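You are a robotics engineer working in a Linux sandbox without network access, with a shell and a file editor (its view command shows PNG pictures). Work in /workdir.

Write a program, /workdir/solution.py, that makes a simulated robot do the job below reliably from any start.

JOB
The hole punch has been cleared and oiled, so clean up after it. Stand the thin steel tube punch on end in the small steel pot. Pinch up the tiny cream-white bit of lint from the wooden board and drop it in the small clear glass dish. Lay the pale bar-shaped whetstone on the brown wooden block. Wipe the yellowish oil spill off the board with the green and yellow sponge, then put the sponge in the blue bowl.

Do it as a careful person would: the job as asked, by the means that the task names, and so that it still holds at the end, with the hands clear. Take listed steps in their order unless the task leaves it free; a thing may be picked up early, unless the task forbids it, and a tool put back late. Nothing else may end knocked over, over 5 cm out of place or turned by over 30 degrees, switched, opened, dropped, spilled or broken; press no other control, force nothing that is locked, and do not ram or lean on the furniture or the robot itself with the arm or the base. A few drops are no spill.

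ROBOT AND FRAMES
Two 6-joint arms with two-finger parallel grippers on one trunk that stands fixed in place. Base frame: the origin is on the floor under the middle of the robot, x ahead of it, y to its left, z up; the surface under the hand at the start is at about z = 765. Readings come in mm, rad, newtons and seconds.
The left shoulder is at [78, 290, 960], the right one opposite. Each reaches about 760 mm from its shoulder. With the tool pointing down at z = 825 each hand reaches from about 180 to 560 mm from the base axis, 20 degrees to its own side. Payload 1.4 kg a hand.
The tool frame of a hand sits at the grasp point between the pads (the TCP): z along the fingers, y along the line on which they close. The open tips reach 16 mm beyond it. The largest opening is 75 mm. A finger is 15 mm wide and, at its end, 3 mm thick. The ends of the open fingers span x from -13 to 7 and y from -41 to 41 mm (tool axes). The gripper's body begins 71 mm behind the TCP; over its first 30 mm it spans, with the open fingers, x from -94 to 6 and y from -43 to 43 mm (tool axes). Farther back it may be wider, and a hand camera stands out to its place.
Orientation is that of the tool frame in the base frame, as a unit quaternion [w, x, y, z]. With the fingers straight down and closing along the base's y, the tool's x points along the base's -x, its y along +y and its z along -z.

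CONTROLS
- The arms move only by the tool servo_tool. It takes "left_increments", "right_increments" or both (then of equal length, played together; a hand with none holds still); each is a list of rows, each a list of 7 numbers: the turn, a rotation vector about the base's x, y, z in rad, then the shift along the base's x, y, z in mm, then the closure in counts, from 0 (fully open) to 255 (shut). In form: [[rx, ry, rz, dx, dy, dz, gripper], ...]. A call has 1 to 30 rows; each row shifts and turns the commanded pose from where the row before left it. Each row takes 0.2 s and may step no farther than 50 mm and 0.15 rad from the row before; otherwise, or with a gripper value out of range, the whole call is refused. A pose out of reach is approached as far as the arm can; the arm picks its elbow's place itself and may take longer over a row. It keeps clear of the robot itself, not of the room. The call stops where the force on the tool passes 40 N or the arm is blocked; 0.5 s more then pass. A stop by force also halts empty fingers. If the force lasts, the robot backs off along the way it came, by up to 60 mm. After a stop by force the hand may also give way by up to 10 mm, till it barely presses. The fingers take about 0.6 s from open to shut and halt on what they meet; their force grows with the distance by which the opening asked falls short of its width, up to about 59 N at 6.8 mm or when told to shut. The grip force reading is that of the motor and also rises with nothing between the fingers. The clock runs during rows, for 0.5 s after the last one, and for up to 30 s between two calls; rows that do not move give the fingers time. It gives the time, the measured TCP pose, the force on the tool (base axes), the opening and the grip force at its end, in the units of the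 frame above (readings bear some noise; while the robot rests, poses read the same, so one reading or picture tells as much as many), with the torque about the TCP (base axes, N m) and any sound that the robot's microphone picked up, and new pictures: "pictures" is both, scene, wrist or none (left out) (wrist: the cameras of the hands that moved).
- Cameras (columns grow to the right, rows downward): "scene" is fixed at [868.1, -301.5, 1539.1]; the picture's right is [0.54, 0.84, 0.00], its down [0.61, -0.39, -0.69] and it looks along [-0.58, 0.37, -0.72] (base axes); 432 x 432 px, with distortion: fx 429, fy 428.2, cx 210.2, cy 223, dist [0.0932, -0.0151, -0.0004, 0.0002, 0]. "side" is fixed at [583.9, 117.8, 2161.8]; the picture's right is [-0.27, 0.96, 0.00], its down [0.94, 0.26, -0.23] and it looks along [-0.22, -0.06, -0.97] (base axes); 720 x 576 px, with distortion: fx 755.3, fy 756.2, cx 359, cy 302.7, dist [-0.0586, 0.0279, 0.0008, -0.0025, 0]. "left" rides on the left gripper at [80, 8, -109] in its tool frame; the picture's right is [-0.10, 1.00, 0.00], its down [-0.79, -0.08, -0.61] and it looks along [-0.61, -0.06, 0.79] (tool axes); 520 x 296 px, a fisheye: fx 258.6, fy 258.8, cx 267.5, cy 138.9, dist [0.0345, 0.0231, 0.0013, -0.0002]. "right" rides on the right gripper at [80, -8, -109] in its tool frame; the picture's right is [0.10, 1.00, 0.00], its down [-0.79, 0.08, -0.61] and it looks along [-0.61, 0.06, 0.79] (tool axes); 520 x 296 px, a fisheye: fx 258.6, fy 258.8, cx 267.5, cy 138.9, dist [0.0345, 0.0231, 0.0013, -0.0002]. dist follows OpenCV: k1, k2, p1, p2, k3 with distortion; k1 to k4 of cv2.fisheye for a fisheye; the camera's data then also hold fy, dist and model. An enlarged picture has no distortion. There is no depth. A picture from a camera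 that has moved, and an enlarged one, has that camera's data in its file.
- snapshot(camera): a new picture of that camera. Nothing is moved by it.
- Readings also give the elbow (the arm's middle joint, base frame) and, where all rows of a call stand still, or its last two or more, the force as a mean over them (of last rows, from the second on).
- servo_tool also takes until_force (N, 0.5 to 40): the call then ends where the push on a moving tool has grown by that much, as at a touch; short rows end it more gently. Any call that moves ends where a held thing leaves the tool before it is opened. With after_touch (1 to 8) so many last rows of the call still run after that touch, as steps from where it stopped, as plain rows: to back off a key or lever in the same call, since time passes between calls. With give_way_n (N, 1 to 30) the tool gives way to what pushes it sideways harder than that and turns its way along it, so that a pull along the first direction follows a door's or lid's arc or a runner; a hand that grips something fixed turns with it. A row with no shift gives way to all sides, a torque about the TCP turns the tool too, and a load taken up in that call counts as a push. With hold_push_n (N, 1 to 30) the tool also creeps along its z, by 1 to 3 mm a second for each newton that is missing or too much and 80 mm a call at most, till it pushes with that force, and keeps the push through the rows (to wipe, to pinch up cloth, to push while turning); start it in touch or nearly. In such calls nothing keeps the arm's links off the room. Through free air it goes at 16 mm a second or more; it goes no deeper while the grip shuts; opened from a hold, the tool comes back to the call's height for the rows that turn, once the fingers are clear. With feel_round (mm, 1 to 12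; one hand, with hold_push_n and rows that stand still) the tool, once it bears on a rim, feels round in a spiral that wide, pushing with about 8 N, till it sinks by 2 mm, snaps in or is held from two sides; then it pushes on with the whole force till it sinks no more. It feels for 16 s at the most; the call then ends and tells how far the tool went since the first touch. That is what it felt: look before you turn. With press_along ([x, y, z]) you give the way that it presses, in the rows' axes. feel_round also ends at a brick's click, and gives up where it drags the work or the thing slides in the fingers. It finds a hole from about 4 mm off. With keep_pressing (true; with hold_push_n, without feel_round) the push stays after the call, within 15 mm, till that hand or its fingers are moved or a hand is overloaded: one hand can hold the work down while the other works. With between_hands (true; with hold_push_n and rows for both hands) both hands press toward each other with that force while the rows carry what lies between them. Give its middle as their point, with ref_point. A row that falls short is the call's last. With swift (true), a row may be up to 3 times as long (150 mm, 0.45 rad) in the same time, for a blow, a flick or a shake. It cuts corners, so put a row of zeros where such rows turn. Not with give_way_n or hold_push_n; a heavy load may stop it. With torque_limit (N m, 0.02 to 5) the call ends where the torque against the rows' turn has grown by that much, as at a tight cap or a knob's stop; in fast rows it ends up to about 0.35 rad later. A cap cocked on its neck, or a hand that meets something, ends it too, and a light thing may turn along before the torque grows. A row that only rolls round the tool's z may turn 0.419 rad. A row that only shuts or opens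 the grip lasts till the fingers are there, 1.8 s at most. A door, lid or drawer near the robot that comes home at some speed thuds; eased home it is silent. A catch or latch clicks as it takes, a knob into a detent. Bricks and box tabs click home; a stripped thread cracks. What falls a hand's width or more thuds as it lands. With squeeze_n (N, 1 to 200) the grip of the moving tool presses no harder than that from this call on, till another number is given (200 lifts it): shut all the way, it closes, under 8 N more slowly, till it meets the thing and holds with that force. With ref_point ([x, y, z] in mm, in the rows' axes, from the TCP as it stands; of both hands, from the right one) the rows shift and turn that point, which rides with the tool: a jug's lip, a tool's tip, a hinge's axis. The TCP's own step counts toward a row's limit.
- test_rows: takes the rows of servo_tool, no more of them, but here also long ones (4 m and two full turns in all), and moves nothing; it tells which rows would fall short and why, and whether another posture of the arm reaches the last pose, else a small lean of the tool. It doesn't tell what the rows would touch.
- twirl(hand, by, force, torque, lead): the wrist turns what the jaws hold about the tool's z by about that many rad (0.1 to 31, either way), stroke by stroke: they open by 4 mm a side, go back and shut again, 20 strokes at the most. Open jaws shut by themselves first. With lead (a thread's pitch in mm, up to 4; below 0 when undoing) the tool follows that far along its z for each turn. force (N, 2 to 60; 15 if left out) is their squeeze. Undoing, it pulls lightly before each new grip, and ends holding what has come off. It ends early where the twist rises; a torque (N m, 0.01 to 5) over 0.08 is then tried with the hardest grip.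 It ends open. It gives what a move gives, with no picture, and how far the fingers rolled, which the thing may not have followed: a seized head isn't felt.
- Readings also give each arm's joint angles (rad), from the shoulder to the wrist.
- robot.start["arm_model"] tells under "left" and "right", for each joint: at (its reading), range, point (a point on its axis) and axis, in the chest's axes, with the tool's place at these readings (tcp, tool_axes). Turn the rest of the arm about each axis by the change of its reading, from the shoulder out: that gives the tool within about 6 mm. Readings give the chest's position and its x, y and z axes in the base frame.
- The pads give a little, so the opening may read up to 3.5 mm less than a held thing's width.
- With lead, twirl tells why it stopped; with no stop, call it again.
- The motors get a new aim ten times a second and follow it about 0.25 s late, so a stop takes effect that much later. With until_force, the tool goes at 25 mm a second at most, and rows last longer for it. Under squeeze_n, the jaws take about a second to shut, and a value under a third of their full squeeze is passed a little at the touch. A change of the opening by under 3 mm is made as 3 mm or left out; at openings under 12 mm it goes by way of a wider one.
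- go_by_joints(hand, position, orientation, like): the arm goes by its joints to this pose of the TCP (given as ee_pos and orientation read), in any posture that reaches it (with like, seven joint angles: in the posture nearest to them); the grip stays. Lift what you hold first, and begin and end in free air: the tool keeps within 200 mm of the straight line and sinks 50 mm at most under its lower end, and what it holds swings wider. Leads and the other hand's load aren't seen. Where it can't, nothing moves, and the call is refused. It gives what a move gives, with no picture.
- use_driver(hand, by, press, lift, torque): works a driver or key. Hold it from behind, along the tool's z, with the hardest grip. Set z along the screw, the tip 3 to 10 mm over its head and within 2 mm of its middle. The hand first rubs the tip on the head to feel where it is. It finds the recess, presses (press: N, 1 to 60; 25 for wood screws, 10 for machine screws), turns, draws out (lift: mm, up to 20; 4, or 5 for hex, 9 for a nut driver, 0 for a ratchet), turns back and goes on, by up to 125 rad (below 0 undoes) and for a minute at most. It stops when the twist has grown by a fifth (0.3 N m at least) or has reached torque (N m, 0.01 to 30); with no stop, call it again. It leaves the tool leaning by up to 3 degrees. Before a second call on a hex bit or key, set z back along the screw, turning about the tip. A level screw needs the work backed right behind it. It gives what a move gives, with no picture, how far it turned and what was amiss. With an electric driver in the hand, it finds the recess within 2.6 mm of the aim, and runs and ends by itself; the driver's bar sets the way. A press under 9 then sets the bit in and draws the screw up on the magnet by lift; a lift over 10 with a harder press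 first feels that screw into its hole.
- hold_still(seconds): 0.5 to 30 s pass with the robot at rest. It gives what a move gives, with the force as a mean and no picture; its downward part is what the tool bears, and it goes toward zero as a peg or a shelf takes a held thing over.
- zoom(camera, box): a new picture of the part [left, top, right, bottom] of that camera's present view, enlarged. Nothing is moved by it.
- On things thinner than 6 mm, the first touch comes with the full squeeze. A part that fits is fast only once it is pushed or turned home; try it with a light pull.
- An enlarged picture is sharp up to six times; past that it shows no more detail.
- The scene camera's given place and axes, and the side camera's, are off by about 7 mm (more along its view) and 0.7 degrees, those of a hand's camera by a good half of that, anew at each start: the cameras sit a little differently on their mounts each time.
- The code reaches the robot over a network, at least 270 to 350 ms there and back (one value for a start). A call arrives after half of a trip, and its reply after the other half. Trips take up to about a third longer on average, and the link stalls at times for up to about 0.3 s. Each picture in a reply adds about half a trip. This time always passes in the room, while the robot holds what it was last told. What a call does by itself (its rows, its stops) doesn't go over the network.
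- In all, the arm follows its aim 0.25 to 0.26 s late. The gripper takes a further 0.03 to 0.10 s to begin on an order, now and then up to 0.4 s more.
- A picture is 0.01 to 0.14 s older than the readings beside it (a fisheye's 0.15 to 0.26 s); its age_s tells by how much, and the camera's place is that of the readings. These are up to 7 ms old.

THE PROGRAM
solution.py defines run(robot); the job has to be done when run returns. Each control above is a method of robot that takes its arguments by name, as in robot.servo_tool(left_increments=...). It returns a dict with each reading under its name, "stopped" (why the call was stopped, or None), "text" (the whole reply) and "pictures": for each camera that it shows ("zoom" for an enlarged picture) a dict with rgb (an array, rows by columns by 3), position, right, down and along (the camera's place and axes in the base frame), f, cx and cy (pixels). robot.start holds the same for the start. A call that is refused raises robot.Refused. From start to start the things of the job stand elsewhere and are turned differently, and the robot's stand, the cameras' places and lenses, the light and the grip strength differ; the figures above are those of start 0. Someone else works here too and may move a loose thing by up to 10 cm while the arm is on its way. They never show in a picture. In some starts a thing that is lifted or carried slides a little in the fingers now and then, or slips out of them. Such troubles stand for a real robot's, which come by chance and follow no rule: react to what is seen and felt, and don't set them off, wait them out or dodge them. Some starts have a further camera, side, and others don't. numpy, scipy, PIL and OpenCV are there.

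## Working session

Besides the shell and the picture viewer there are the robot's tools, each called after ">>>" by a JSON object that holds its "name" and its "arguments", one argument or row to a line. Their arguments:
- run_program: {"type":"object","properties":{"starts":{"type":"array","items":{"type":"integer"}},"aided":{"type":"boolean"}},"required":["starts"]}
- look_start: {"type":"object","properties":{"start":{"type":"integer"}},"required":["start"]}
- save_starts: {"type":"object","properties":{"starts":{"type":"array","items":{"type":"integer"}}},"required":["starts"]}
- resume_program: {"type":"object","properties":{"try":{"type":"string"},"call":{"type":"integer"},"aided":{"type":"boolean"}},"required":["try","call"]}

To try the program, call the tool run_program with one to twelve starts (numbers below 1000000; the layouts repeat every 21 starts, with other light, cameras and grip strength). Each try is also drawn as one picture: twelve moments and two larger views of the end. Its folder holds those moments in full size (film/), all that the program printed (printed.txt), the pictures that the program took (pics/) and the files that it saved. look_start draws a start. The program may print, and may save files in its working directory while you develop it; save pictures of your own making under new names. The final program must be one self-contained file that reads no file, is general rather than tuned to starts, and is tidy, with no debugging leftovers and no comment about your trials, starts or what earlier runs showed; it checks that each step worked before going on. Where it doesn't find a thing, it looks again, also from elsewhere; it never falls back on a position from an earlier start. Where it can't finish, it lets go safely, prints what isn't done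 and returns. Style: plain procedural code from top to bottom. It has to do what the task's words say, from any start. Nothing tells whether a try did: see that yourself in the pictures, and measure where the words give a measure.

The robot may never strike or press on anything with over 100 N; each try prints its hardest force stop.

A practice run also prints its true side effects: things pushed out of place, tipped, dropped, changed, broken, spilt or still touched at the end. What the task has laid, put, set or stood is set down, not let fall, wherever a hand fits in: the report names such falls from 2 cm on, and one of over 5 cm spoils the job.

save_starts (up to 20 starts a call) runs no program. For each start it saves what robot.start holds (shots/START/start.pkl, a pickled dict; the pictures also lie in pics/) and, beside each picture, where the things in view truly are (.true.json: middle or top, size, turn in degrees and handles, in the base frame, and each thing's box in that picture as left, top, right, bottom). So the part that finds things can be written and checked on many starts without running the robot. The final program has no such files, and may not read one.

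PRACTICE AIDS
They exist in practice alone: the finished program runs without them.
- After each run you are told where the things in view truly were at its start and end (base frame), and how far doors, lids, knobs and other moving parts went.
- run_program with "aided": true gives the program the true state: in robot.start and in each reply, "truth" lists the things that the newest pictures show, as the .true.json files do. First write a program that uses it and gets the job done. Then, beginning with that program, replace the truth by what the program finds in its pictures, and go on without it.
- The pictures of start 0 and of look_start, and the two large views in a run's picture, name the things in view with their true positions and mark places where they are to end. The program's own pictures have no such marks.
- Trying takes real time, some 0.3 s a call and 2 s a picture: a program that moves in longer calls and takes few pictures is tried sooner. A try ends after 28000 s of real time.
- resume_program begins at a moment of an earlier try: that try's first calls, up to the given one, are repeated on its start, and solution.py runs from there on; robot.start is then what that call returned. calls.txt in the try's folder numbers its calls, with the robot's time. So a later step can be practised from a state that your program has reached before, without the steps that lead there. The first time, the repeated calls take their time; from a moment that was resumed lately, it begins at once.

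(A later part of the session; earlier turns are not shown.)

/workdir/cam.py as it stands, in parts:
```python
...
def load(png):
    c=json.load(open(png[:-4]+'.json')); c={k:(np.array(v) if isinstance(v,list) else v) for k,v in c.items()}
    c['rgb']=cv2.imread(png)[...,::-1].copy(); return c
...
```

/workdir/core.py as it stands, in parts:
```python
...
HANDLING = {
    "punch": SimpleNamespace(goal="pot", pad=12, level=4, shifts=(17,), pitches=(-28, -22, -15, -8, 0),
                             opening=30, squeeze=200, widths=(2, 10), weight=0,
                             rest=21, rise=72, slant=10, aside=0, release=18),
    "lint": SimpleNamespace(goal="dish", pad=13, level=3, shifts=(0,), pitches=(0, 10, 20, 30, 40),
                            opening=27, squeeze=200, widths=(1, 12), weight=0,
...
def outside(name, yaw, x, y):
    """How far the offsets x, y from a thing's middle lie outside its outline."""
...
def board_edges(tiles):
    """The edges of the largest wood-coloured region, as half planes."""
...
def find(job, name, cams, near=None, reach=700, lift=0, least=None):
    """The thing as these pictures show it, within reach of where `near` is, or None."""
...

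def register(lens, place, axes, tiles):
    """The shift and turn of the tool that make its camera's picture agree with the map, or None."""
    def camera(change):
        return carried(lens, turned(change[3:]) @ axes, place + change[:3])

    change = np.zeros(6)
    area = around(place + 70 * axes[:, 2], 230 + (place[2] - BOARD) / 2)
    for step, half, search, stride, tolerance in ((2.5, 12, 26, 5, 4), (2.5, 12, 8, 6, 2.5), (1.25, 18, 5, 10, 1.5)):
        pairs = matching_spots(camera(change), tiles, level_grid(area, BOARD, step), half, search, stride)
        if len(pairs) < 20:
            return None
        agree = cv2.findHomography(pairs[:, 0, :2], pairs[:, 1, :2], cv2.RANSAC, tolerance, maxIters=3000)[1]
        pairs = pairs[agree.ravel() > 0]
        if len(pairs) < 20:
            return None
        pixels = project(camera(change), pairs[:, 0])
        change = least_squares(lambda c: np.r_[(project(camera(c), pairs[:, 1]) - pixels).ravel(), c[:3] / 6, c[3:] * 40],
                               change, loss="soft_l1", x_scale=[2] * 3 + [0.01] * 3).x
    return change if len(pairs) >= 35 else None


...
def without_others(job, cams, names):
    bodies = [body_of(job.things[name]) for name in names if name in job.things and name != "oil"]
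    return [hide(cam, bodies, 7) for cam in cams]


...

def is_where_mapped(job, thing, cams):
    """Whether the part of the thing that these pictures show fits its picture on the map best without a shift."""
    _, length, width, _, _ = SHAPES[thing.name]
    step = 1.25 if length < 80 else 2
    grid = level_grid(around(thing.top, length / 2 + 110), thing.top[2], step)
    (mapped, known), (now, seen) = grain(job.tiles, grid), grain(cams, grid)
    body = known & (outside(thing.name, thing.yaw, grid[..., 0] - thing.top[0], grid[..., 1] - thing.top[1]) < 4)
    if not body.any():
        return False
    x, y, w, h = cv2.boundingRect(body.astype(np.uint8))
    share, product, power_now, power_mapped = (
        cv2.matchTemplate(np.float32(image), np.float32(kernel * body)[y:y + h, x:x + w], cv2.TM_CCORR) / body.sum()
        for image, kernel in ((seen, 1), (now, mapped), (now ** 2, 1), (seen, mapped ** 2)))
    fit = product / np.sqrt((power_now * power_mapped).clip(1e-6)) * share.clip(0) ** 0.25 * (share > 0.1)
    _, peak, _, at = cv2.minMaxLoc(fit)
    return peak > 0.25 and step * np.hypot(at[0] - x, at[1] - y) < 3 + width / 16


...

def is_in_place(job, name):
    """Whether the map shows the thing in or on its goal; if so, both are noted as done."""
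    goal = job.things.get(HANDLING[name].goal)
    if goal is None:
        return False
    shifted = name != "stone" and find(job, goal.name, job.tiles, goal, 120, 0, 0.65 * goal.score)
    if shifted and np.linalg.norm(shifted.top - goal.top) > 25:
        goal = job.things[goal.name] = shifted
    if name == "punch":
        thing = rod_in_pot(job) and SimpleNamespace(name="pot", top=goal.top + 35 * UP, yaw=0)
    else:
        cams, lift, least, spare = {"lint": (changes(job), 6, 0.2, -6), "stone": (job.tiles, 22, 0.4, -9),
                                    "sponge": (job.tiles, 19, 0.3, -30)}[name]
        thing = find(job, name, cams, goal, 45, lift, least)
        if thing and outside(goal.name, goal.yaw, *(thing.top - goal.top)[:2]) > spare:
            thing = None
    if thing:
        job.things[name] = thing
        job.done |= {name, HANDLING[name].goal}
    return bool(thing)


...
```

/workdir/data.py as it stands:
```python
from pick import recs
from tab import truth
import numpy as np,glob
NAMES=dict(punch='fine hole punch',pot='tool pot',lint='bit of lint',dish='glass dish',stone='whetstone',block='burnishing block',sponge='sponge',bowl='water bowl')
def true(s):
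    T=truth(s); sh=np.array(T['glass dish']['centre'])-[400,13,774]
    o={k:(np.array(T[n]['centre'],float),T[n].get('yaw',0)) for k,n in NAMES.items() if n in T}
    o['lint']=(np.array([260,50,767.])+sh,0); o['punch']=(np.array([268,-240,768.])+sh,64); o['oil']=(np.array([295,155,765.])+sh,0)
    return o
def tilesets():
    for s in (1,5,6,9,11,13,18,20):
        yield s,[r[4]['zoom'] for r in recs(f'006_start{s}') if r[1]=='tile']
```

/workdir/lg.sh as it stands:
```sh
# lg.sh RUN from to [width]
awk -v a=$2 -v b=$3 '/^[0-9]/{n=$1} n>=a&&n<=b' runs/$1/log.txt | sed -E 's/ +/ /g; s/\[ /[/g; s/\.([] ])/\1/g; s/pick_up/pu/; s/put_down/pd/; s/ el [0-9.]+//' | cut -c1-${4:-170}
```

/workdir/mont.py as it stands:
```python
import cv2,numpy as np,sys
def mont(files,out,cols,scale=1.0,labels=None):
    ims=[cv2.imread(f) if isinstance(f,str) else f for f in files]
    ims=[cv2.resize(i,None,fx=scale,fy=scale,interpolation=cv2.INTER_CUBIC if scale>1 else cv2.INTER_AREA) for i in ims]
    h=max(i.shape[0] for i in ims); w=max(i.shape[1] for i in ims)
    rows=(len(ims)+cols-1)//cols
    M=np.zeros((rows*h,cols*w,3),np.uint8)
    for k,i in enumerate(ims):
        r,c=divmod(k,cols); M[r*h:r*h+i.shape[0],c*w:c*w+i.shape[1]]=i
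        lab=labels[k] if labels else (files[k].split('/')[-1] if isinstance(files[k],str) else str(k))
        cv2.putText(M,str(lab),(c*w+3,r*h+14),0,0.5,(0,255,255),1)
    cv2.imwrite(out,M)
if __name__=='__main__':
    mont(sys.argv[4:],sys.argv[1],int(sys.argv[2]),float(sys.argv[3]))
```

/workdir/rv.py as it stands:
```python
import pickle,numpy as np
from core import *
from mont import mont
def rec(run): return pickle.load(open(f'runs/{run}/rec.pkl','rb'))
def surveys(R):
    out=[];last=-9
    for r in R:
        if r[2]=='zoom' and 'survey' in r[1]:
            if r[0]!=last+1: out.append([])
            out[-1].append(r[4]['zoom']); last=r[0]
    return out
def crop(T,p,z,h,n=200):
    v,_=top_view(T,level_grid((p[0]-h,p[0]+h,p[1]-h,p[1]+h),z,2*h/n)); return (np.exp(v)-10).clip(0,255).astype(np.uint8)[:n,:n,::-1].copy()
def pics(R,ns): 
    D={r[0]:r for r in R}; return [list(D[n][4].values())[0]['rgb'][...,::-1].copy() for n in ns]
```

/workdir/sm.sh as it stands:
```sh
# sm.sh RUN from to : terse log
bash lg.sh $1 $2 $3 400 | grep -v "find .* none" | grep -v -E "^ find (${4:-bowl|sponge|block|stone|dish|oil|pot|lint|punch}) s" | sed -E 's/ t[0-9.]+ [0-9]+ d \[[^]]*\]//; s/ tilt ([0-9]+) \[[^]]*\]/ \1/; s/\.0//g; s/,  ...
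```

>>> {"name": "run_program", "arguments": {
  "starts": [84,87,90],
  "aided": true
}}

```text
start 84: the program ran to its end; ended at 289 s after 146 calls; force stops 0; side effects: none; picture: runs/019_start84/film.png
truly, at the start (base frame, mm): fine hole punch middle [268.0, -240.0, 768.0], turned 64.0 degrees; tool pot middle [512.0, -213.0, 790.0], turned -179.0 degrees; glass dish middle [400.0, 13.0, 774.0], turned -90.0 degrees; whetstone middle [499.0, 130.0, 788.0], turned 0.0 degrees; burnishing block middle [466.0, -103.0, 776.0], turned 20.0 degrees; sponge middle [289.0, 298.0, 781.0]; water bowl middle [460.0, 305.0, 793.0], turned -153.0 degrees; looped strap middle [509.0, -283.0, 773.0], its own corners [[160.0, -205.0, 763.0], [385.0, -581.0, 791.0], [666.0, -328.0, 765.0], [667.0, -163.0, 766.0]], 96% lying open; cobbler's hammer middle [401.0, -398.0, 778.0], turned 46.0 degrees; steel rule middle [484.0, 448.0, 762.0], turned 14.0 degrees; leather scrap middle [640.0, 210.0, 766.0], turned -90.0 degrees; lighter middle [620.0, 300.0, 770.0], turned -90.0 degrees; oily skewer middle [620.0, -50.0, 766.0], turned -90.0 degrees; short skewer middle [650.0, 50.0, 766.0], turned -90.0 degrees
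truly, at the end (base frame, mm): fine hole punch middle [528.0, -212.0, 806.0], turned 7.0 degrees; tool pot middle [512.0, -213.0, 790.0], turned -179.0 degrees; glass dish middle [400.0, 13.0, 774.0], turned -90.0 degrees; whetstone middle [471.0, -109.0, 809.0], turned -30.0 degrees; burnishing block middle [466.0, -103.0, 776.0], turned 20.0 degrees; sponge middle [461.0, 304.0, 799.0]; water bowl middle [460.0, 305.0, 793.0], turned -153.0 degrees; stitched belt middle [315.0, -470.0, 775.0], its own corners [[294.0, 16.0, 766.0], [250.0, -966.0, 770.0], [366.0, -743.0, 779.0], [329.0, -316.0, 766.0]], 100% lying open; belt blank middle [388.0, -565.0, 734.0], its own corners [[811.0, -564.0, 771.0], [173.0, -566.0, 758.0], [176.0, -485.0, 464.0], [812.0, -582.0, 772.0]], 100% lying open; belt blank middle [394.0, -557.0, 728.0], its own corners [[747.0, -530.0, 768.0], [147.0, -535.0, 436.0], [166.0, -583.0, 751.0], [836.0, -554.0, 770.0]], 100% lying open; belt blank middle [374.0, -607.0, 721.0], its own corners [[800.0, -584.0, 773.0], [140.0, -567.0, 418.0], [145.0, -618.0, 715.0], [370.0, -631.0, 779.0]], 100% lying open; belt blank middle [406.0, -559.0, 737.0], its own corners [[819.0, -537.0, 766.0], [195.0, -509.0, 505.0], [195.0, -527.0, 502.0], [579.0, -574.0, 767.0]], 100% lying open; belt blank middle [399.0, -584.0, 731.0], its own corners [[825.0, -572.0, 770.0], [176.0, -478.0, 482.0], [169.0, -577.0, 671.0], [708.0, -606.0, 767.0]], 100% lying open; belt blank middle [409.0, -522.0, 726.0], its own corners [[527.0, -489.0, 781.0], [361.0, -554.0, 797.0], [189.0, -479.0, 424.0], [861.0, -528.0, 764.0]], 100% lying open; belt blank middle [395.0, -591.0, 724.0], its own corners [[848.0, -605.0, 771.0], [160.0, -516.0, 409.0], [153.0, -532.0, 406.0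], [487.0, -618.0, 779.0]], 100% lying open; belt blank middle [400.0, -562.0, 722.0], its own corners [[841.0, -557.0, 768.0], [184.0, -449.0, 433.0], [184.0, -466.0, 427.0], [842.0, -574.0, 762.0]], 100% lying open
truly, parts that move: spark wheel turns from 0 (shut) to 360 (open) degrees: -0 at the start, -0 to -0 on the way, -0 at the end; gas lever slides from 0 (shut) to 3 (open) mm: -0 at the start, -0 to -0 on the way, -0 at the end
Setback with the lint: the lint left the fingers
All done.

start 87: the program ran to its end; ended at 315 s after 164 calls; force stops 0; side effects: none; picture: runs/019_start87/film.png
truly, at the start (base frame, mm): fine hole punch middle [318.0, -190.0, 768.0], turned 64.0 degrees; tool pot middle [461.0, -94.0, 790.0], turned -163.0 degrees; glass dish middle [450.0, 63.0, 774.0], turned -90.0 degrees; whetstone middle [549.0, 180.0, 788.0], turned 0.0 degrees; burnishing block middle [598.0, -47.0, 776.0], turned -161.0 degrees; sponge middle [366.0, 390.0, 781.0]; water bowl middle [546.0, 365.0, 793.0], turned -111.0 degrees; cobbler's hammer middle [451.0, -348.0, 778.0], turned 46.0 degrees; steel rule middle [534.0, 498.0, 762.0], turned 14.0 degrees; looped strap middle [559.0, -233.0, 773.0], its own corners [[210.0, -155.0, 763.0], [435.0, -531.0, 791.0], [716.0, -278.0, 765.0], [717.0, -113.0, 766.0]], 96% lying open; lighter middle [670.0, 350.0, 770.0], turned -90.0 degrees; leather scrap middle [690.0, 260.0, 766.0], turned -90.0 degrees
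truly, at the end (base frame, mm): fine hole punch middle [481.0, -86.0, 806.0], turned 23.0 degrees; tool pot middle [466.0, -92.0, 790.0], turned -164.0 degrees; glass dish middle [450.0, 63.0, 774.0], turned -90.0 degrees; whetstone middle [595.0, -43.0, 809.0], turned -33.0 degrees; burnishing block middle [598.0, -47.0, 776.0], turned -161.0 degrees; sponge middle [547.0, 365.0, 798.0]; water bowl middle [546.0, 365.0, 793.0], turned -111.0 degrees; stitched belt middle [365.0, -420.0, 775.0], its own corners [[344.0, 66.0, 766.0], [300.0, -916.0, 770.0], [416.0, -693.0, 779.0], [379.0, -266.0, 766.0]], 100% lying open; belt blank middle [401.0, -598.0, 716.0], its own corners [[669.0, -448.0, 785.0], [174.0, -558.0, 366.0], [582.0, -668.0, 777.0], [650.0, -658.0, 778.0]], 99% lying open; belt blank middle [424.0, -557.0, 721.0], its own corners [[850.0, -534.0, 773.0], [190.0, -517.0, 418.0], [195.0, -568.0, 715.0], [420.0, -581.0, 779.0]], 100% lying open; belt blank middle [438.0, -515.0, 734.0], its own corners [[861.0, -514.0, 771.0], [223.0, -516.0, 758.0], [226.0, -435.0, 464.0], [862.0, -532.0, 772.0]], 100% lying open; belt blank middle [448.0, -571.0, 730.0], its own corners [[865.0, -544.0, 772.0], [182.0, -534.0, 436.0], [180.0, -584.0, 670.0], [350.0, -608.0, 782.0]], 100% lying open; belt blank middle [444.0, -507.0, 728.0], its own corners [[797.0, -480.0, 768.0], [197.0, -485.0, 436.0], [216.0, -533.0, 751.0], [886.0, -504.0, 770.0]], 100% lying open; belt blank middle [437.0, -572.0, 720.0], its own corners [[870.0, -575.0, 769.0], [216.0, -452.0, 442.0], [295.0, -613.0, 772.0], [751.0, -607.0, 767.0]], 100% lying open; belt blank middle [435.0, -598.0, 721.0], its own corners [[861.0, -589.0, 770.0], [194.0, -517.0, 441.0], [193.0, -534.0, 436.0],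 [775.0, -630.0, 766.0]], 100% lying open; belt blank middle [450.0, -534.0, 731.0], its own corners [[876.0, -522.0, 770.0], [226.0, -428.0, 482.0], [219.0, -527.0, 671.0], [758.0, -556.0, 767.0]], 100% lying open
truly, parts that move: spark wheel turns from 0 (shut) to 360 (open) degrees: -0 at the start, -0 to -0 on the way, -0 at the end; gas lever slides from 0 (shut) to 3 (open) mm: -0 at the start, -0 to -0 on the way, -0 at the end
All done.

start 90: the program ran to its end; ended at 355 s after 206 calls; force stops 0; side effects: none; picture: runs/019_start90/film.png
truly, at the start (base frame, mm): fine hole punch middle [268.0, -190.0, 768.0], turned 64.0 degrees; tool pot middle [417.0, -98.0, 790.0], turned 160.0 degrees; glass dish middle [400.0, 63.0, 774.0], turned -90.0 degrees; whetstone middle [499.0, 180.0, 788.0], turned 0.0 degrees; burnishing block middle [547.0, -2.0, 776.0], turned 88.0 degrees; sponge middle [319.0, 374.0, 781.0]; water bowl middle [515.0, 328.0, 793.0], turned 92.0 degrees; looped strap middle [509.0, -233.0, 773.0], its own corners [[160.0, -155.0, 763.0], [385.0, -531.0, 791.0], [666.0, -277.0, 765.0], [667.0, -113.0, 766.0]], 96% lying open; cobbler's hammer middle [401.0, -348.0, 778.0], turned 47.0 degrees; steel rule middle [484.0, 498.0, 762.0], turned 14.0 degrees; lighter middle [620.0, 350.0, 770.0], turned -90.0 degrees; leather scrap middle [640.0, 260.0, 766.0], turned -90.0 degrees; oily skewer middle [620.0, 0.0, 766.0], turned -90.0 degrees; scrap of card middle [583.0, 484.0, 760.0], its own corners [[519.0, 491.0, 760.0], [524.0, 458.0, 760.0], [648.0, 477.0, 760.0], [642.0, 510.0, 760.0]], 100% lying open
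truly, at the end (base frame, mm): fine hole punch middle [431.0, -93.0, 806.0], turned 32.0 degrees; tool pot middle [417.0, -98.0, 790.0], turned 160.0 degrees; bit of lint middle [405.0, 61.0, 773.0], turned -83.0 degrees; glass dish middle [400.0, 63.0, 774.0], turned -90.0 degrees; whetstone middle [550.0, -6.0, 809.0], turned -35.0 degrees; burnishing block middle [547.0, -2.0, 776.0], turned 88.0 degrees; sponge middle [516.0, 326.0, 799.0]; water bowl middle [515.0, 328.0, 793.0], turned 92.0 degrees; stitched belt middle [315.0, -420.0, 775.0], its own corners [[294.0, 66.0, 766.0], [250.0, -916.0, 770.0], [366.0, -693.0, 779.0], [330.0, -266.0, 766.0]], 100% lying open; belt blank middle [388.0, -515.0, 734.0], its own corners [[811.0, -513.0, 771.0], [173.0, -516.0, 758.0], [176.0, -435.0, 464.0], [812.0, -531.0, 772.0]], 100% lying open; belt blank middle [374.0, -557.0, 721.0], its own corners [[800.0, -534.0, 773.0], [140.0, -517.0, 418.0], [145.0, -568.0, 715.0], [370.0, -581.0, 779.0]], 100% lying open; belt blank middle [394.0, -507.0, 728.0], its own corners [[748.0, -480.0, 768.0], [147.0, -485.0, 436.0], [166.0, -533.0, 751.0], [837.0, -504.0, 770.0]], 100% lying open; belt blank middle [398.0, -571.0, 730.0], its own corners [[815.0, -544.0, 772.0], [132.0, -534.0, 436.0], [130.0, -584.0, 670.0], [300.0, -608.0, 782.0]], 100% lying open; belt blank middle [351.0, -598.0, 716.0], its own corners [[619.0, -448.0, 785.0], [124.0, -558.0, 366.0], [532.0, -668.0, 777.0], [600.0, -657.0, 778.0]], 99% lying open; belt blank middle [400.0, -534.0, 731.0], its own corners [[826.0, -522.0, 770.0], [176.0, -428.0, 482.0], [169.0, -527.0, 671.0], [708.0, -556.0, 767.0]], 100% lying open; belt blank middle [406.0, -509.0, 737.0], its own corners [[819.0, -487.0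, 766.0], [195.0, -459.0, 505.0], [195.0, -477.0, 502.0], [579.0, -524.0, 767.0]], 100% lying open
truly, parts that move: spark wheel turns from 0 (shut) to 360 (open) degrees: -0 at the start, -0 to -0 on the way, -0 at the end; gas lever slides from 0 (shut) to 3 (open) mm: -0 at the start, -0 to -0 on the way, -0 at the end
All done.
```

```bash
cd /workdir; export OMP_NUM_THREADS=1; for s in 84 87 90; do echo "== $s"; grep -E "FAKE|is_where_mapped|oil_spots|is_in_place|recover|FAIL|stopped" runs/019_start$s/log.txt | sed -E 's/ +/ /g; s/ cpu [0-9]+//; s/is_in_place/IP/; s/is_where_mapped/M/; s/register //; s/FAKE ([a-z]+) \[[^]]*\]/F \1/' | cut -c1-50 | tr '\n' ';'; echo; done; bash sm.sh 019_start84 44 75 "bowl|sponge|block|stone|oil|pot" | cut -c1-150; cat > fin.py <<'E'
# fin.py RUN... : crops of the goals from the last survey, placed by the truth
import sys
from rv import *
from data import true
rows=[]
for run in sys.argv[1:]:
    R=rec(run); S=surveys(R); A=S[0]; B=S[-1][-len(A):]
    job=SimpleNamespace(edges=board_edges(A),things={})
    for n in ('bowl','sponge','block','pot','stone','dish','oil'):
        t=find(job,n,without_others(job,A,list(job.things)),None,700,0,0.2)
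        if t: job.things[n]=t
    T=job.things
    ims=[crop(B,T['pot'].top,815,50,150),crop(B,T['dish'].top,775,45,150),crop(B,T['block'].top,800,125,150),crop(A,T['oil'].top,765,85,150),crop(B,T['oil'].top,765,85,150),crop(B,T['bowl'].top,810,90,150)]
    cv2.putText(ims[0],run,(3,145),0,0.45,(0,255,255),1)
    rows.append(np.hstack(ims))
cv2.imwrite('v/a.png',np.vstack(rows))
E
python3 fin.py 019_start{84,87,90}
```

```text
== 84
 F pot [-52.2 14.9 0. ]; F dish [-36.9 16.8 0. ]; F block [48.8 83.2 0. ]; F bowl [ 60. -18.8 0. ]; M pot False; IP punch True;56 pick_up/pick_up/lift l t128.3 7 d [-0. 0. 35.] ;57 recover/let_go/grip l t130.0 3 d [0. 0. 0.] p [;58 recover/let_go l t132.5 8 d [-1. 1. 65.] p [251; recover done; IP lint True; M stone True; M stone True; M block False; IP stone True; oil_spots 0 1.00; M bowl False; IP sponge True; oil_spots 0 1.00;
== 87
 F pot [-77.4 42.7 0. ]; F dish [63.3 9. 0. ]; F block [-39. 7.7 0. ]; F bowl [ 26.6 -42.9 0. ]; M punch True; M punch True; M pot False; IP punch True; M dish False; IP lint True; M stone True; M stone True; M block False; IP stone True; oil_spots 0 1.00; M bowl False; IP sponge True; oil_spots 0 1.00;
== 90
 F pot [ 65. -56.4 0. ]; F dish [-23.1 -14.3 0. ]; F block [-28.6 -36.5 0. ]; F bowl [-29. 18.3 0. ]; M pot False; IP punch True; M dish False; IP lint True; M stone True; FAIL; M stone True; M block False; IP stone True; oil_spots 0 1.00; M bowl False; IP sponge True; oil_spots 0 1.00;
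47 pu/pick_up/travel l p [260 42 874] [-55 2 0] F [-0 2 0] w 74.9 | to [260 28 871] err [2 -0 3] 0.9
 register [4 -0.1 -1.6] [0.6 0.1 0.3]
 find lint w [259.5 28.2 768 ] 0 s0.88
49 pu/pick_up l p [254 42 824] [-56 2 -0] F [1 0 2] w 74.9 | to [260 28 821] err [0 -1 2] 0.3
 register [1.3 -0.5 -0.5] [0.5 0 0.2]
 find lint w [258.8 28.8 768 ] 0 s0.86
51 pu/pick_up/lower l p [251 44 804] [-56 2 -1] F [1 0 3] w 27 | to [259 29 803] err [-1 0 -0] 0.4
52 pu/pick_up/lower l p [252 44 792] [-56 2 -1] F [0 -2 1] w 27 | to [259 29 791] err [0 0 -0] 0.1
53 pu/pick_up/touch_down l p [251 43 782] [-56 2 -0] F [-0 -0 5] w 27 | to [259 29 777] err [-1 0 3] 0.1
54 pu/pick_up/touch_down l p [252 43 782] [-56 2 -0] F [0 -0 6] w 27 
55 pu/pick_up/grip l p [252 43 782] [-56 2 -0] F [0 1 7] w 6.5 
56 pu/pick_up/lift l p [251 45 807] [-56 2 -0] F [-1 1 -2] w 0 ['STOP 7 (left hand): the held thing left the tool']
 TRUE 56 lint [253 49 767] yaw -86 6 | to [259 28 815] err [-1 2 -9] 0.3
57 recover/let_go/grip l p [251 45 807] [-56 2 -0] F [0 0 -0] w 24.1 
58 recover/let_go l p [251 45 873] [-56 2 -0] F [1 -2 0] w 24.1 | to [258 30 870] err [1 -0 1] 0.1
 recover done
59 survey/park/travel l p [200 538 961] [59 17 -1] F [-1 -3 -2] w 74.9 | to [209 513 960] err [-2 -2 -1] 0.3
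 find dish s [402.8 -8.5 782 ] 0 s0.46
 find lint s [397.8 -22.2 774 ] 0 s0.25
 is_in_place lint True cpu 51
 choose_grasp left (0 30 0)
66 pu/pick_up/travel l p [502 126 900] [8 32 -5] F [-3 2 -0] w 74.9 | to [502 106 887] err [3 1 6] 1.2
 register [-0.7 6.9 0.3] [-0.3 -0.3 -0.6]
 is_where_mapped stone True
69 pu/pick_up l p [500 119 843] [6 31 -3] F [2 -0 1] w 74.9 | to [502 106 837] err [0 0 0] 0.5
 register [0.6 -1.2 -0.2] [0.3 -0.2 0.2]
 is_where_mapped stone True
72 pu/pick_up/lower l p [500 119 835] [7 31 -4] F [0 0 1] w 50 | to [502 106 827] err [1 -1 2] 0.4
73 pu/pick_up/lower l p [500 120 817] [7 31 -4] F [4 -4 1] w 50 | to [502 106 811] err [0 -0 -0] 0.1
74 pu/pick_up/lower l p [498 120 802] [7 31 -3] F [-0 -1 1] w 50 | to [502 106 797] err [-1 1 -1] 0.3
75 pu/pick_up/grip l p [498 123 802] [7 31 -3] F [-2 2 2] w 32.8 
 TRUE 75 stone [499 128 788] yaw -1 0
```

View /workdir/v/a.png

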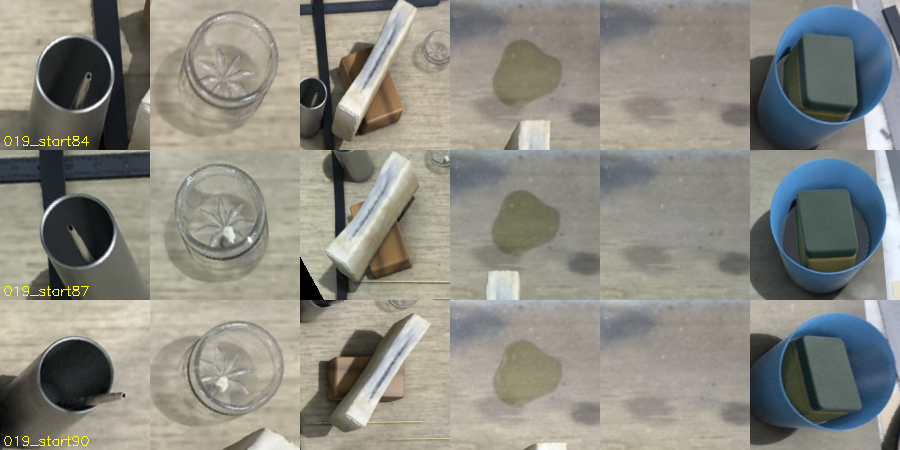

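```bash
cd /workdir; python3 - <<'E'
s=open('core.py').read()
def rep(old,new):
    global s
    assert s.count(old)==1,(s.count(old),old); s=s.replace(old,new)
rep('''    """Whether the map shows the thing in or on its goal; if so, both are noted as done."""
    goal = job.things.get(HANDLING[name].goal)
    if goal is None:
        return False
''','''    """Whether the thing was brought near its goal and the map shows it in or on it; if so, both are noted as done."""
    goal = job.things.get(HANDLING[name].goal)
    if goal is None or name not in job.things:
        return False
    if outside(goal.name, goal.yaw, *(job.things[name].top - goal.top)[:2]) > 40:
        return False
''')
open('core.py','w').write(s)
E
(cat core.py shim.py; echo "_MOVED=['punch','lint','stone','sponge']"; cat shim2.py) > solution.py; python3 -c "import ast;ast.parse(open('solution.py').read())"
```

```text
(no output)
```

>>> {"name": "run_program", "arguments": {
  "starts": [85,86,88],
  "aided": true
}}

```text
start 85: the program ran to its end; ended at 302 s after 148 calls; force stops 0; side effects: none; picture: runs/020_start85/film.png
truly, at the start (base frame, mm): fine hole punch middle [318.0, -190.0, 768.0], turned 64.0 degrees; tool pot middle [548.0, -146.0, 793.0], turned 143.0 degrees; glass dish middle [450.0, 63.0, 774.0], turned -90.0 degrees; whetstone middle [549.0, 180.0, 788.0], turned 0.0 degrees; burnishing block middle [610.0, 2.0, 776.0], turned 80.0 degrees; sponge middle [316.0, 381.0, 781.0]; water bowl middle [498.0, 316.0, 793.0], turned -7.0 degrees; cobbler's hammer middle [451.0, -348.0, 778.0], turned 46.0 degrees; looped strap middle [557.0, -236.0, 773.0], its own corners [[205.0, -161.0, 762.0], [435.0, -531.0, 791.0], [718.0, -282.0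, 765.0], [710.0, -125.0, 766.0]], 93% lying open; steel rule middle [534.0, 498.0, 762.0], turned 14.0 degrees; lighter middle [670.0, 350.0, 770.0], turned -90.0 degrees
truly, at the end (base frame, mm): fine hole punch middle [562.0, -149.0, 805.0], turned 45.0 degrees; tool pot middle [549.0, -146.0, 794.0], turned 144.0 degrees; bit of lint middle [458.0, 68.0, 773.0], turned -44.0 degrees; glass dish middle [450.0, 63.0, 774.0], turned -90.0 degrees; whetstone middle [610.0, 3.0, 809.0], turned -29.0 degrees; burnishing block middle [610.0, 2.0, 776.0], turned 80.0 degrees; sponge middle [498.0, 316.0, 800.0]; water bowl middle [498.0, 316.0, 793.0], turned -7.0 degrees; stitched belt middle [365.0, -420.0, 775.0], its own corners [[344.0, 66.0, 766.0], [300.0, -916.0, 770.0], [416.0, -693.0, 779.0], [379.0, -266.0, 766.0]], 100% lying open; belt blank middle [401.0, -598.0, 716.0], its own corners [[669.0, -448.0, 785.0], [174.0, -558.0, 366.0], [582.0, -668.0, 777.0], [650.0, -658.0, 778.0]], 99% lying open; belt blank middle [424.0, -557.0, 721.0], its own corners [[850.0, -534.0, 773.0], [190.0, -517.0, 418.0], [195.0, -568.0, 715.0], [420.0, -581.0, 779.0]], 100% lying open; belt blank middle [438.0, -515.0, 734.0], its own corners [[861.0, -514.0, 771.0], [223.0, -516.0, 758.0], [226.0, -435.0, 464.0], [862.0, -532.0, 772.0]], 100% lying open; belt blank middle [448.0, -571.0, 730.0], its own corners [[865.0, -544.0, 772.0], [182.0, -534.0, 436.0], [180.0, -584.0, 670.0], [350.0, -608.0, 782.0]], 100% lying open; belt blank middle [444.0, -507.0, 728.0], its own corners [[797.0, -480.0, 768.0], [197.0, -485.0, 436.0], [216.0, -533.0, 751.0], [886.0, -504.0, 770.0]], 100% lying open; belt blank middle [437.0, -572.0, 720.0], its own corners [[870.0, -575.0,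 769.0], [216.0, -452.0, 442.0], [295.0, -613.0, 772.0], [751.0, -607.0, 767.0]], 100% lying open; belt blank middle [450.0, -534.0, 731.0], its own corners [[876.0, -522.0, 770.0], [226.0, -428.0, 482.0], [219.0, -527.0, 671.0], [758.0, -556.0, 767.0]], 100% lying open
truly, parts that move: spark wheel turns from 0 (shut) to 360 (open) degrees: -0 at the start, -0 to -0 on the way, -0 at the end; gas lever slides from 0 (shut) to 3 (open) mm: -0 at the start, -0 to -0 on the way, -0 at the end
Setback with the lint: the lint seems to have been moved
Setback with the stone: the stone seems to have been moved
Setback with the sponge: the sponge seems to have been moved
All done.

start 86: the program ran to its end; ended at 343 s after 164 calls; force stops 0; side effects: none; picture: runs/020_start86/film.png
truly, at the start (base frame, mm): fine hole punch middle [368.0, -290.0, 768.0], turned 64.0 degrees; tool pot middle [592.0, -272.0, 790.0], turned 12.0 degrees; glass dish middle [500.0, -37.0, 774.0], turned -90.0 degrees; whetstone middle [599.0, 80.0, 788.0], turned 0.0 degrees; burnishing block middle [628.0, -141.0, 776.0], turned -16.0 degrees; sponge middle [360.0, 273.0, 781.0]; water bowl middle [544.0, 213.0, 793.0], turned -83.0 degrees
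truly, at the end (base frame, mm): fine hole punch middle [610.0, -270.0, 808.0], turned 4.0 degrees; tool pot middle [592.0, -272.0, 790.0], turned 12.0 degrees; bit of lint middle [503.0, -40.0, 773.0], turned -84.0 degrees; glass dish middle [500.0, -37.0, 774.0], turned -89.0 degrees; whetstone middle [630.0, -137.0, 809.0], turned -12.0 degrees; burnishing block middle [628.0, -141.0, 776.0], turned -16.0 degrees; sponge middle [545.0, 213.0, 801.0]; water bowl middle [544.0, 213.0, 793.0], turned -83.0 degrees; stitched belt middle [415.0, -520.0, 775.0], its own corners [[394.0, -34.0, 766.0], [350.0, -1016.0, 770.0], [466.0, -793.0, 779.0], [429.0, -366.0, 766.0]], 100% lying open; belt blank middle [488.0, -615.0, 734.0], its own corners [[911.0, -614.0, 771.0], [273.0, -616.0, 758.0], [276.0, -535.0, 464.0], [912.0, -632.0, 772.0]], 100% lying open; belt blank middle [494.0, -607.0, 728.0], its own corners [[847.0, -580.0, 768.0], [247.0, -585.0, 436.0], [266.0, -633.0, 751.0], [936.0, -604.0, 770.0]], 100% lying open; belt blank middle [474.0, -657.0, 721.0], its own corners [[900.0, -634.0, 773.0], [240.0, -617.0, 418.0], [245.0, -668.0, 715.0], [470.0, -681.0, 779.0]], 100% lying open; belt blank middle [451.0, -698.0, 716.0], its own corners [[718.0, -548.0, 785.0], [224.0, -658.0, 366.0], [632.0, -768.0, 777.0], [700.0, -758.0, 778.0]], 99% lying open; belt blank middle [509.0, -572.0, 726.0], its own corners [[627.0, -539.0, 781.0], [461.0, -604.0, 797.0], [289.0, -529.0, 424.0], [961.0, -578.0, 764.0]], 100% lying open; belt blank middle [506.0, -609.0, 737.0], its own corners [[919.0, -587.0, 766.0], [295.0, -559.0, 505.0], [295.0, -577.0, 502.0], [679.0, -624.0, 767.0]], 100% lying open; belt blank middle [499.0, -634.0, 731.0], its own corners [[925.0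, -622.0, 770.0], [276.0, -528.0, 482.0], [269.0, -627.0, 671.0], [808.0, -656.0, 767.0]], 100% lying open
truly, parts that move: gas lever slides from 0 (shut) to 3 (open) mm: -0 at the start, -0 to -0 on the way, -0 at the end; spark wheel turns from 0 (shut) to 360 (open) degrees: -0 at the start, -0 to -0 on the way, -0 at the end
Setback with the punch: the punch seems to have been moved
Setback with the lint: the lint seems to have been moved
Setback with the stone: the stone seems to have been moved
Setback with the sponge: the sponge seems to have been moved
All done.

start 88: the program ran to its end; ended at 417 s after 232 calls; force stops 0; side effects: none; picture: runs/020_start88/film.png
truly, at the start (base frame, mm): fine hole punch middle [368.0, -240.0, 768.0], turned 64.0 degrees; tool pot middle [636.0, -212.0, 790.0], turned -137.0 degrees; glass dish middle [500.0, 13.0, 774.0], turned -90.0 degrees; whetstone middle [599.0, 130.0, 788.0], turned 0.0 degrees; burnishing block middle [666.0, -61.0, 776.0], turned -104.0 degrees; sponge middle [403.0, 272.0, 781.0]; water bowl middle [601.0, 286.0, 793.0], turned -26.0 degrees; cobbler's hammer middle [501.0, -398.0, 778.0], turned 46.0 degrees
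truly, at the end (base frame, mm): fine hole punch middle [618.0, -205.0, 801.0], turned -8.0 degrees; tool pot middle [612.0, -210.0, 790.0], turned -121.0 degrees; bit of lint middle [504.0, 10.0, 773.0], turned -77.0 degrees; glass dish middle [500.0, 13.0, 774.0], turned -90.0 degrees; whetstone middle [667.0, -62.0, 809.0], turned -33.0 degrees; burnishing block middle [666.0, -61.0, 776.0], turned -104.0 degrees; sponge middle [603.0, 286.0, 799.0]; water bowl middle [601.0, 286.0, 793.0], turned -26.0 degrees; stitched belt middle [415.0, -470.0, 775.0], its own corners [[394.0, 16.0, 766.0], [350.0, -966.0, 770.0], [466.0, -743.0, 779.0], [429.0, -316.0, 766.0]], 100% lying open; belt blank middle [488.0, -565.0, 734.0], its own corners [[911.0, -564.0, 771.0], [273.0, -566.0, 758.0], [276.0, -485.0, 464.0], [912.0, -582.0, 772.0]], 100% lying open; belt blank middle [494.0, -557.0, 728.0], its own corners [[847.0, -530.0, 768.0], [247.0, -535.0, 436.0], [266.0, -583.0, 751.0], [936.0, -554.0, 770.0]], 100% lying open; belt blank middle [474.0, -607.0, 721.0], its own corners [[900.0, -584.0, 773.0], [240.0, -567.0, 418.0], [245.0, -618.0, 715.0], [470.0, -631.0, 779.0]], 100% lying open; belt blank middle [451.0, -648.0, 716.0], its own corners [[719.0, -498.0, 785.0], [224.0, -608.0, 366.0], [632.0, -718.0, 777.0], [700.0, -708.0, 778.0]], 99% lying open; belt blank middle [499.0, -584.0, 731.0], its own corners [[925.0, -572.0, 770.0], [276.0, -478.0, 482.0], [269.0, -577.0, 671.0], [808.0, -606.0, 767.0]], 100% lying open; belt blank middle [495.0, -591.0, 724.0], its own corners [[948.0, -605.0, 771.0], [260.0, -516.0, 409.0], [253.0, -532.0, 406.0], [587.0, -618.0, 779.0]], 100% lying open; belt blank middle [506.0, -559.0, 737.0], its own corners [[919.0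, -537.0, 766.0], [295.0, -509.0, 505.0], [295.0, -527.0, 502.0], [679.0, -574.0, 767.0]], 100% lying open
truly, parts that move: spark wheel turns from 0 (shut) to 360 (open) degrees: -0 at the start, -0 to -0 on the way, -0 at the end; gas lever slides from 0 (shut) to 3 (open) mm: -0 at the start, -0 to -0 on the way, -0 at the end
Setback with the punch: the punch seems to have been moved
Setback with the lint: the lint seems to have been moved
Setback with the stone: the stone seems to have been moved
Second try at putting the stone down: stopped in row 11 (left hand): the arm was blocked; the commanded pose is now the measured one
Setback with the sponge: the sponge seems to have been moved
All done.
```

```bash
cd /workdir; grep -n "TRUE.* pot" runs/020_start88/log.txt; n=$(grep "TRUE.* pot" runs/020_start88/log.txt | sed -n 2p | awk '{print $2}'); bash sm.sh 020_start88 $((n-10)) $((n+4)) "bowl|sponge|block|stone|oil|dish|lint"| cut -c1-170; echo; n=$(grep "arm was blocked" runs/020_start88/log.txt | awk '{print $1}'| head -1); grep "choose_grasp" runs/020_start88/log.txt | tr '\n' ';'; bash sm.sh 020_start88 $((n-4)) $((n+30)) "bowl|sponge|stone|oil|dish|lint|pot"| cut -c1-170
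```

```text
3:   TRUE 1 pot [636.0, -212.0, 790.0] yaw -137.0 tilt 0 [765.0, 815.0]
93:   TRUE 49 pot [637.0, -210.0, 790.0] yaw -138.0 tilt 0 [765.0, 815.0]
96:   TRUE 50 pot [612.0, -210.0, 790.0] yaw -121.0 tilt 0 [765.0, 815.0] | to [ 596. -227.  886.] err [-18.  -4. -36.] 0.2
39 pu/pick_up/lift r p [366 -216 788] [61 -27 -4] F [2 2 -0] w 5.6 
 TRUE 39 punch [363 -241 780] yaw 64 36 | to [368 -237 822] err [-2 -2 -21] 0.1
40 pu/pick_up/lift r p [368 -214 812] [61 -26 -4] F [1 0 0] w 5.6 
 TRUE 40 punch [366 -239 803] yaw 64 36 | to [368 -237 822] err [0 0 2] 0.4
41 pd/travel/lift r p [370 -214 833] [60 -26 -4] F [1 1 0] w 5.6 
 TRUE 41 punch [367 -239 825] yaw 64 36 | to [368 -237 844] err [1 0 2] 0.1
42 pd/travel r p [615 -201 914] [3 59 4] F [3 -0 1] w 5.6 
 TRUE 42 punch [630 -201 874] yaw -3 85 | to [613 -225 906] err [1 2 4] 0.8
 register FAIL
 is_where_mapped pot True
45 pd/lower r p [613 -204 902] [2 58 4] F [0 1 2] w 5.6 
 TRUE 45 punch [627 -203 863] yaw -4 85 | to [613 -225 898] err [-1 -1 1] 0.2
46 pd/lower r p [616 -203 866] [2 58 4] F [1 0 2] w 5.6 
 TRUE 46 punch [631 -204 827] yaw -4 85 | to [613 -225 862] err [3 -0 1] 0.6
47 pd r p [628 -201 844] [1 60 5] F [-5 -1 4] w 4.7 
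 TRUE 47 punch [643 -202 807] yaw 2 85 | to [623 -224 826] err [6 1 14] 2.2
48 pd r p [632 -199 842] [2 61 5] F [-6 -1 6] w 4.7 
 TRUE 48 punch [646 -202 806] yaw 4 83 | to [623 -224 826] err [10 2 12] 2.9
49 pd/let_go/grip r p [633 -200 846] [1 61 5] F [-2 0 0] w 17.4 ["right hand out of reach approached as far as the arm can: row 1 (row 1: the arm can't take that pose fro
 TRUE 49 punch [651 -204 805] yaw -12 90
 TRUE 49 pot [637 -210 790] yaw -138 0
50 pd/let_go r p [578 -210 854] [1 61 5] F [1 -0 0] w 17.4 
 TRUE 50 punch [618 -205 801] yaw -8 105
 TRUE 50 pot [612 -210 790] yaw -121 0 | to [596 -227 886] err [-18 -4 -36] 0.2
51 survey/park/travel r p [208 -506 953] [-58 18 -0] F [-1 2 -3] w 75 | to [209 -513 960] err [-3 2 -4] 0.6
 find pot s [607 -221 815] 0 s0.87
 is_in_place punch True cpu 76
 choose_grasp left (-45 0 0)

   choose_grasp right (0, -28, 17);   choose_grasp right (0, -28, 17);   choose_grasp left (-45, 0, 0);   choose_grasp left (-45, 0, 0);   choose_grasp right (0, 55, 0);   choose_grasp left (0, 55, 0);   choose_grasp left (0, 10, 0);   choose_grasp left (0, 10, 0);147 pu/pick_up/lift l p [603 116 861] [9 60 -9] F [1 1 -3] w 32.5 
 TRUE 147 stone [606 122 833] yaw -1 3 | to [593 118 834] err [8 -6 13] 2.7
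148 pd/travel l p [629 6 878] [-30 58 -2] F [-1 -0 -4] w 32.5 
 TRUE 148 stone [633 13 847] yaw -33 1 | to [632 1 857] err [-4 1 5] 1.5
 register FAIL
 is_where_mapped block True
151 pd/lower l p [644 -59 840] [-27 53 -5] F [2 -1 -2] w 32.5 ['STOP 11 (left hand): the arm was blocked']
 TRUE 151 stone [646 -49 810] yaw -33 0 | to [656 -70 849] err [-12 8 -25] 5
152 pd/travel/lift l p [661 -66 894] [-27 58 -5] F [13 -8 -5] w 32.5 
 TRUE 152 stone [658 -57 857] yaw -33 5 | to [643 -61 853] err [18 -9 24] 5.2
153 pd/travel l p [633 1 870] [-27 58 -4] F [7 -4 -4] w 32.5 
 TRUE 153 stone [655 -2 871] yaw -33 10 | to [632 1 857] err [-0 -5 -4] 0.2
 TRUE 154 stone [649 1 859] yaw -33 8
 register FAIL
 TRUE 155 stone [636 7 835] yaw -33 5
 is_where_mapped block True
156 pd/lower l p [658 -61 872] [-27 58 -5] F [7 -4 -6] w 32.5 
 TRUE 156 stone [661 -52 838] yaw -33 5 | to [656 -70 849] err [1 5 6] 0.3
157 pd/lower l p [658 -67 876] [-26 59 -5] F [10 -6 -5] w 32.5 
 TRUE 157 stone [662 -58 842] yaw -33 6 | to [656 -70 849] err [2 -2 11] 1.2
158 pd/lower l p [656 -67 853] [-26 58 -5] F [-4 2 -4] w 32.5 
 TRUE 158 stone [659 -58 820] yaw -33 5 | to [656 -70 835] err [-1 -1 2] 0.2
159 pd l p [661 -69 847] [-26 60 -5] F [3 -2 -3] w 32.5 
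 TRUE 159 stone [665 -61 814] yaw -33 6 | to [656 -70 821] err [5 -3 9] 1.6
160 pd l p [660 -69 846] [-26 59 -5] F [-6 4 -3] w 32.5 | to [656 -70 821] err [4 -3 9] 1.5
161 pd l p [665 -71 836] [-27 59 -5] F [-13 7 4] w 32.5 
 TRUE 161 stone [667 -62 810] yaw -33 0 | to [660 -73 829] err [4 -2 -11] 0.8
162 pd/let_go/grip l p [658 -67 822] [-27 56 -4] F [-3 2 3] w 49.6 
163 pd/let_go l p [617 -42 842] [-28 53 -4] F [4 -3 1] w 49.6 | to [625 -52 852] err [-10 7 -25] 3.5
164 survey/park/travel/lift l p [617 -43 859] [-28 53 -4] F [5 -3 0] w 74.7 | to [616 -45 846] err [-0 -1 -3] 0.2
165 survey/park/travel l p [212 527 972] [58 18 -1] F [-1 -3 -2] w 74.7 | to [209 513 960] err [0 -1 6] 0.7
 is_in_place stone True cpu 125
 choose_grasp left (0 10 0)
177 pu/pick_up/travel l p [395 292 890] [56 11 -4] F [2 1 -0] w 74.7 | to [386 284 882] err [1 1 2] 0.5
 register [-2.7 -2.7 2.7] [-0.2 -0.2 0.1]
 find sponge w [397.5 283.5 797 ] -39 s0.52
 is_where_mapped sponge False
 recover done
180 survey/park/travel l p [215 530 960] [58 18 -1] F [-3 -4 -3] w 74.7 | to [209 513 960] err [1 -0 -3] 0.7
 is_in_place sponge False cpu 128
 choose_grasp left (0 10 0)
```

```bash
cd /workdir; cat cmdtrace.py | head -30; grep -E "^(46|47|48|49|50) " runs/020_start88/log.txt | sed -E 's/ +/ /g' | cut -c1-330; python3 - <<'E'
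import pickle,numpy as np
np.set_printoptions(suppress=True,precision=3,linewidth=200)
R=pickle.load(open('runs/020_start88/rec.pkl','rb'))
for n in (47,48,49,50):
    r=R[n]; print(n,np.array(r[3]['right_joint angles'])); print(np.array(r[5]['right_increments'])[[0,-1]])
print(R[49][3]['text'][:900])
E
```

```text
import sys
from rv import *
np.set_printoptions(suppress=True,linewidth=200,precision=2)
def Q(q): return Rotation.from_quat(np.roll(q,-1)).as_matrix()
def trace(run):
    R=rec(run); S=R[0][3]; arms={h:make_arm(S,h) for h in ('left','right')}
    for a in arms.values(): a.limits[2,0]=0.24
    C={h:[np.array(S[h+'_ee_pos']),Q(S[h+'_orientation'])] for h in arms}
    for r in R:
        if r[2]!='servo_tool': continue
        h='left' if 'left_increments' in r[5] else 'right'; rows=np.array(r[5][h+'_increments']); d=r[3]
        import re
        m=re.search(r'row (\d+)',d['stopped'] or '')
        for row in rows[:int(m[1])] if m else rows: C[h]=[C[h][0]+row[3:6],turned(row[:3])@C[h][1]]
        p=np.array(d[h+'_ee_pos']); O=Q(d[h+'_orientation']); q=np.array(d[h+'_joint angles'])[JOINTS]
        fp,fo,_,_=forward(arms[h],q[None])
        qc,miss=inverse(arms[h],(C[h][0]-p+fp[0])[None],(C[h][1]@O.T@fo[0])[None])
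        yield r,h,C[h][0]-p,np.degrees(np.linalg.norm(turn_between(O,C[h][1]))),qc[0]-q,miss[0],q
        if d['stopped'] and 'measured' in d['stopped']: C[h]=[p,O]
if __name__=='__main__':
    for r,h,off,ang,dq,miss,q in trace(sys.argv[1]):
        if any(int(a)<=r[0]<=int(b) for a,b in zip(sys.argv[2::2],sys.argv[3::2])):
            print(r[0],r[1].split('/')[-1][:6],h[0],off.round().astype(int),int(np.linalg.norm(off)),round(ang),dq,round(miss),'el',q[2].round(2),np.round(r[3][h+'_contact_force']).astype(int),'STOP' if r[3]['stopped'] else '')
46 put_down/lower r t114.0 7 d [ 1. 1. -37.] p [ 616. -203. 866.] [ 2. 58. 4.] el 1.79 F [1. 0. 2.] w 5.6 
47 put_down r t116.5 8 d [ 7. 2. -37.] p [ 628. -201. 844.] [ 1. 60. 5.] el 1.77 F [-5. -1. 4.] w 4.7 
48 put_down r t117.7 2 d [ -5. -1. -14.] p [ 632. -199. 842.] [ 2. 61. 5.] el 1.76 F [-6. -1. 6.] w 4.7 
49 put_down/let_go/grip r t119.4 3 d [0. 0. 0.] p [ 633. -200. 846.] [ 1. 61. 5.] el 1.76 F [-2. 0. 0.] w 17.4 ["right hand out of reach, approached as far as the arm can: row 1 (row 1: the arm can't take that pose from thi"]
50 put_down/let_go r t121.8 8 d [-38. -5. 44.] p [ 578. -210. 854.] [ 1. 61. 5.] el 2.05 F [ 1. -0. 0.] w 17.4 
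47 [ 0.183  0.716  0.     1.772 -0.398  1.628  0.08 ]
[[  0.     -0.002   0.002   2.176   0.466  -6.376 255.   ]
 [ -0.003   0.017   0.     -4.144  -0.76   -4.846 255.   ]]
48 [ 0.183  0.731  0.     1.763 -0.417  1.623  0.075]
[[ -0.003   0.018   0.004  -2.609  -0.32   -7.065 255.   ]
 [ -0.003   0.018   0.004  -2.609  -0.32   -7.065 255.   ]]
49 [ 0.183  0.726  0.     1.761 -0.419  1.627  0.075]
[[  0.   0.   0.   0.   0.   0. 194.]
 [  0.   0.   0.   0.   0.   0. 194.]]
50 [ 0.185  0.546  0.     2.049 -0.527  1.627  0.079]
[[  0.001  -0.003   0.     -7.321  -0.987  10.45  194.   ]
 [ -0.003   0.016  -0.     -1.03   -0.195  -8.398 194.   ]]
t: 119.4
left_ee_pos: [209.1, 512.6, 960.1]
left_orientation: [0.117, -0.458, 0.879, 0.062]
left_contact_force: [-0.8, -1.1, -0.6]
left_mean force: [-0.05, -0.75, 0.22]
left_torque: [-0.02, 0.0, 0.0]
left_width: 75.0
left_grasp_force: 0.0
left_joint angles: [-0.958, -0.124, 0.0, 2.007, 0.991, 1.573, 0.002]
left_elbow: [53.0, 289.9, 1221.9]
right_ee_pos: [633.3, -200.2, 845.7]
right_orientation: [0.51, -0.031, 0.859, 0.041]
right_contact_force: [-1.5, 0.5, 0.4]
right_mean force: [-1.26, -0.45, 0.1]
right_torque: [0.01, -0.03, 0.01]
right_width: 17.4
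right_grasp_force: 0.0
right_joint angles: [0.183, 0.726, 0.0, 1.761, -0.419, 1.627, 0.075]
right_elbow: [251.8, -264.0, 1157.0]
right hand out of reach, approached as far as the arm can: row 1 (row 1: the arm can't take that pose from this posture; short by 0.0 mm and 0.105 rad)
right joints allow a turn about the tool's z of: [1.92, -2.094]
```

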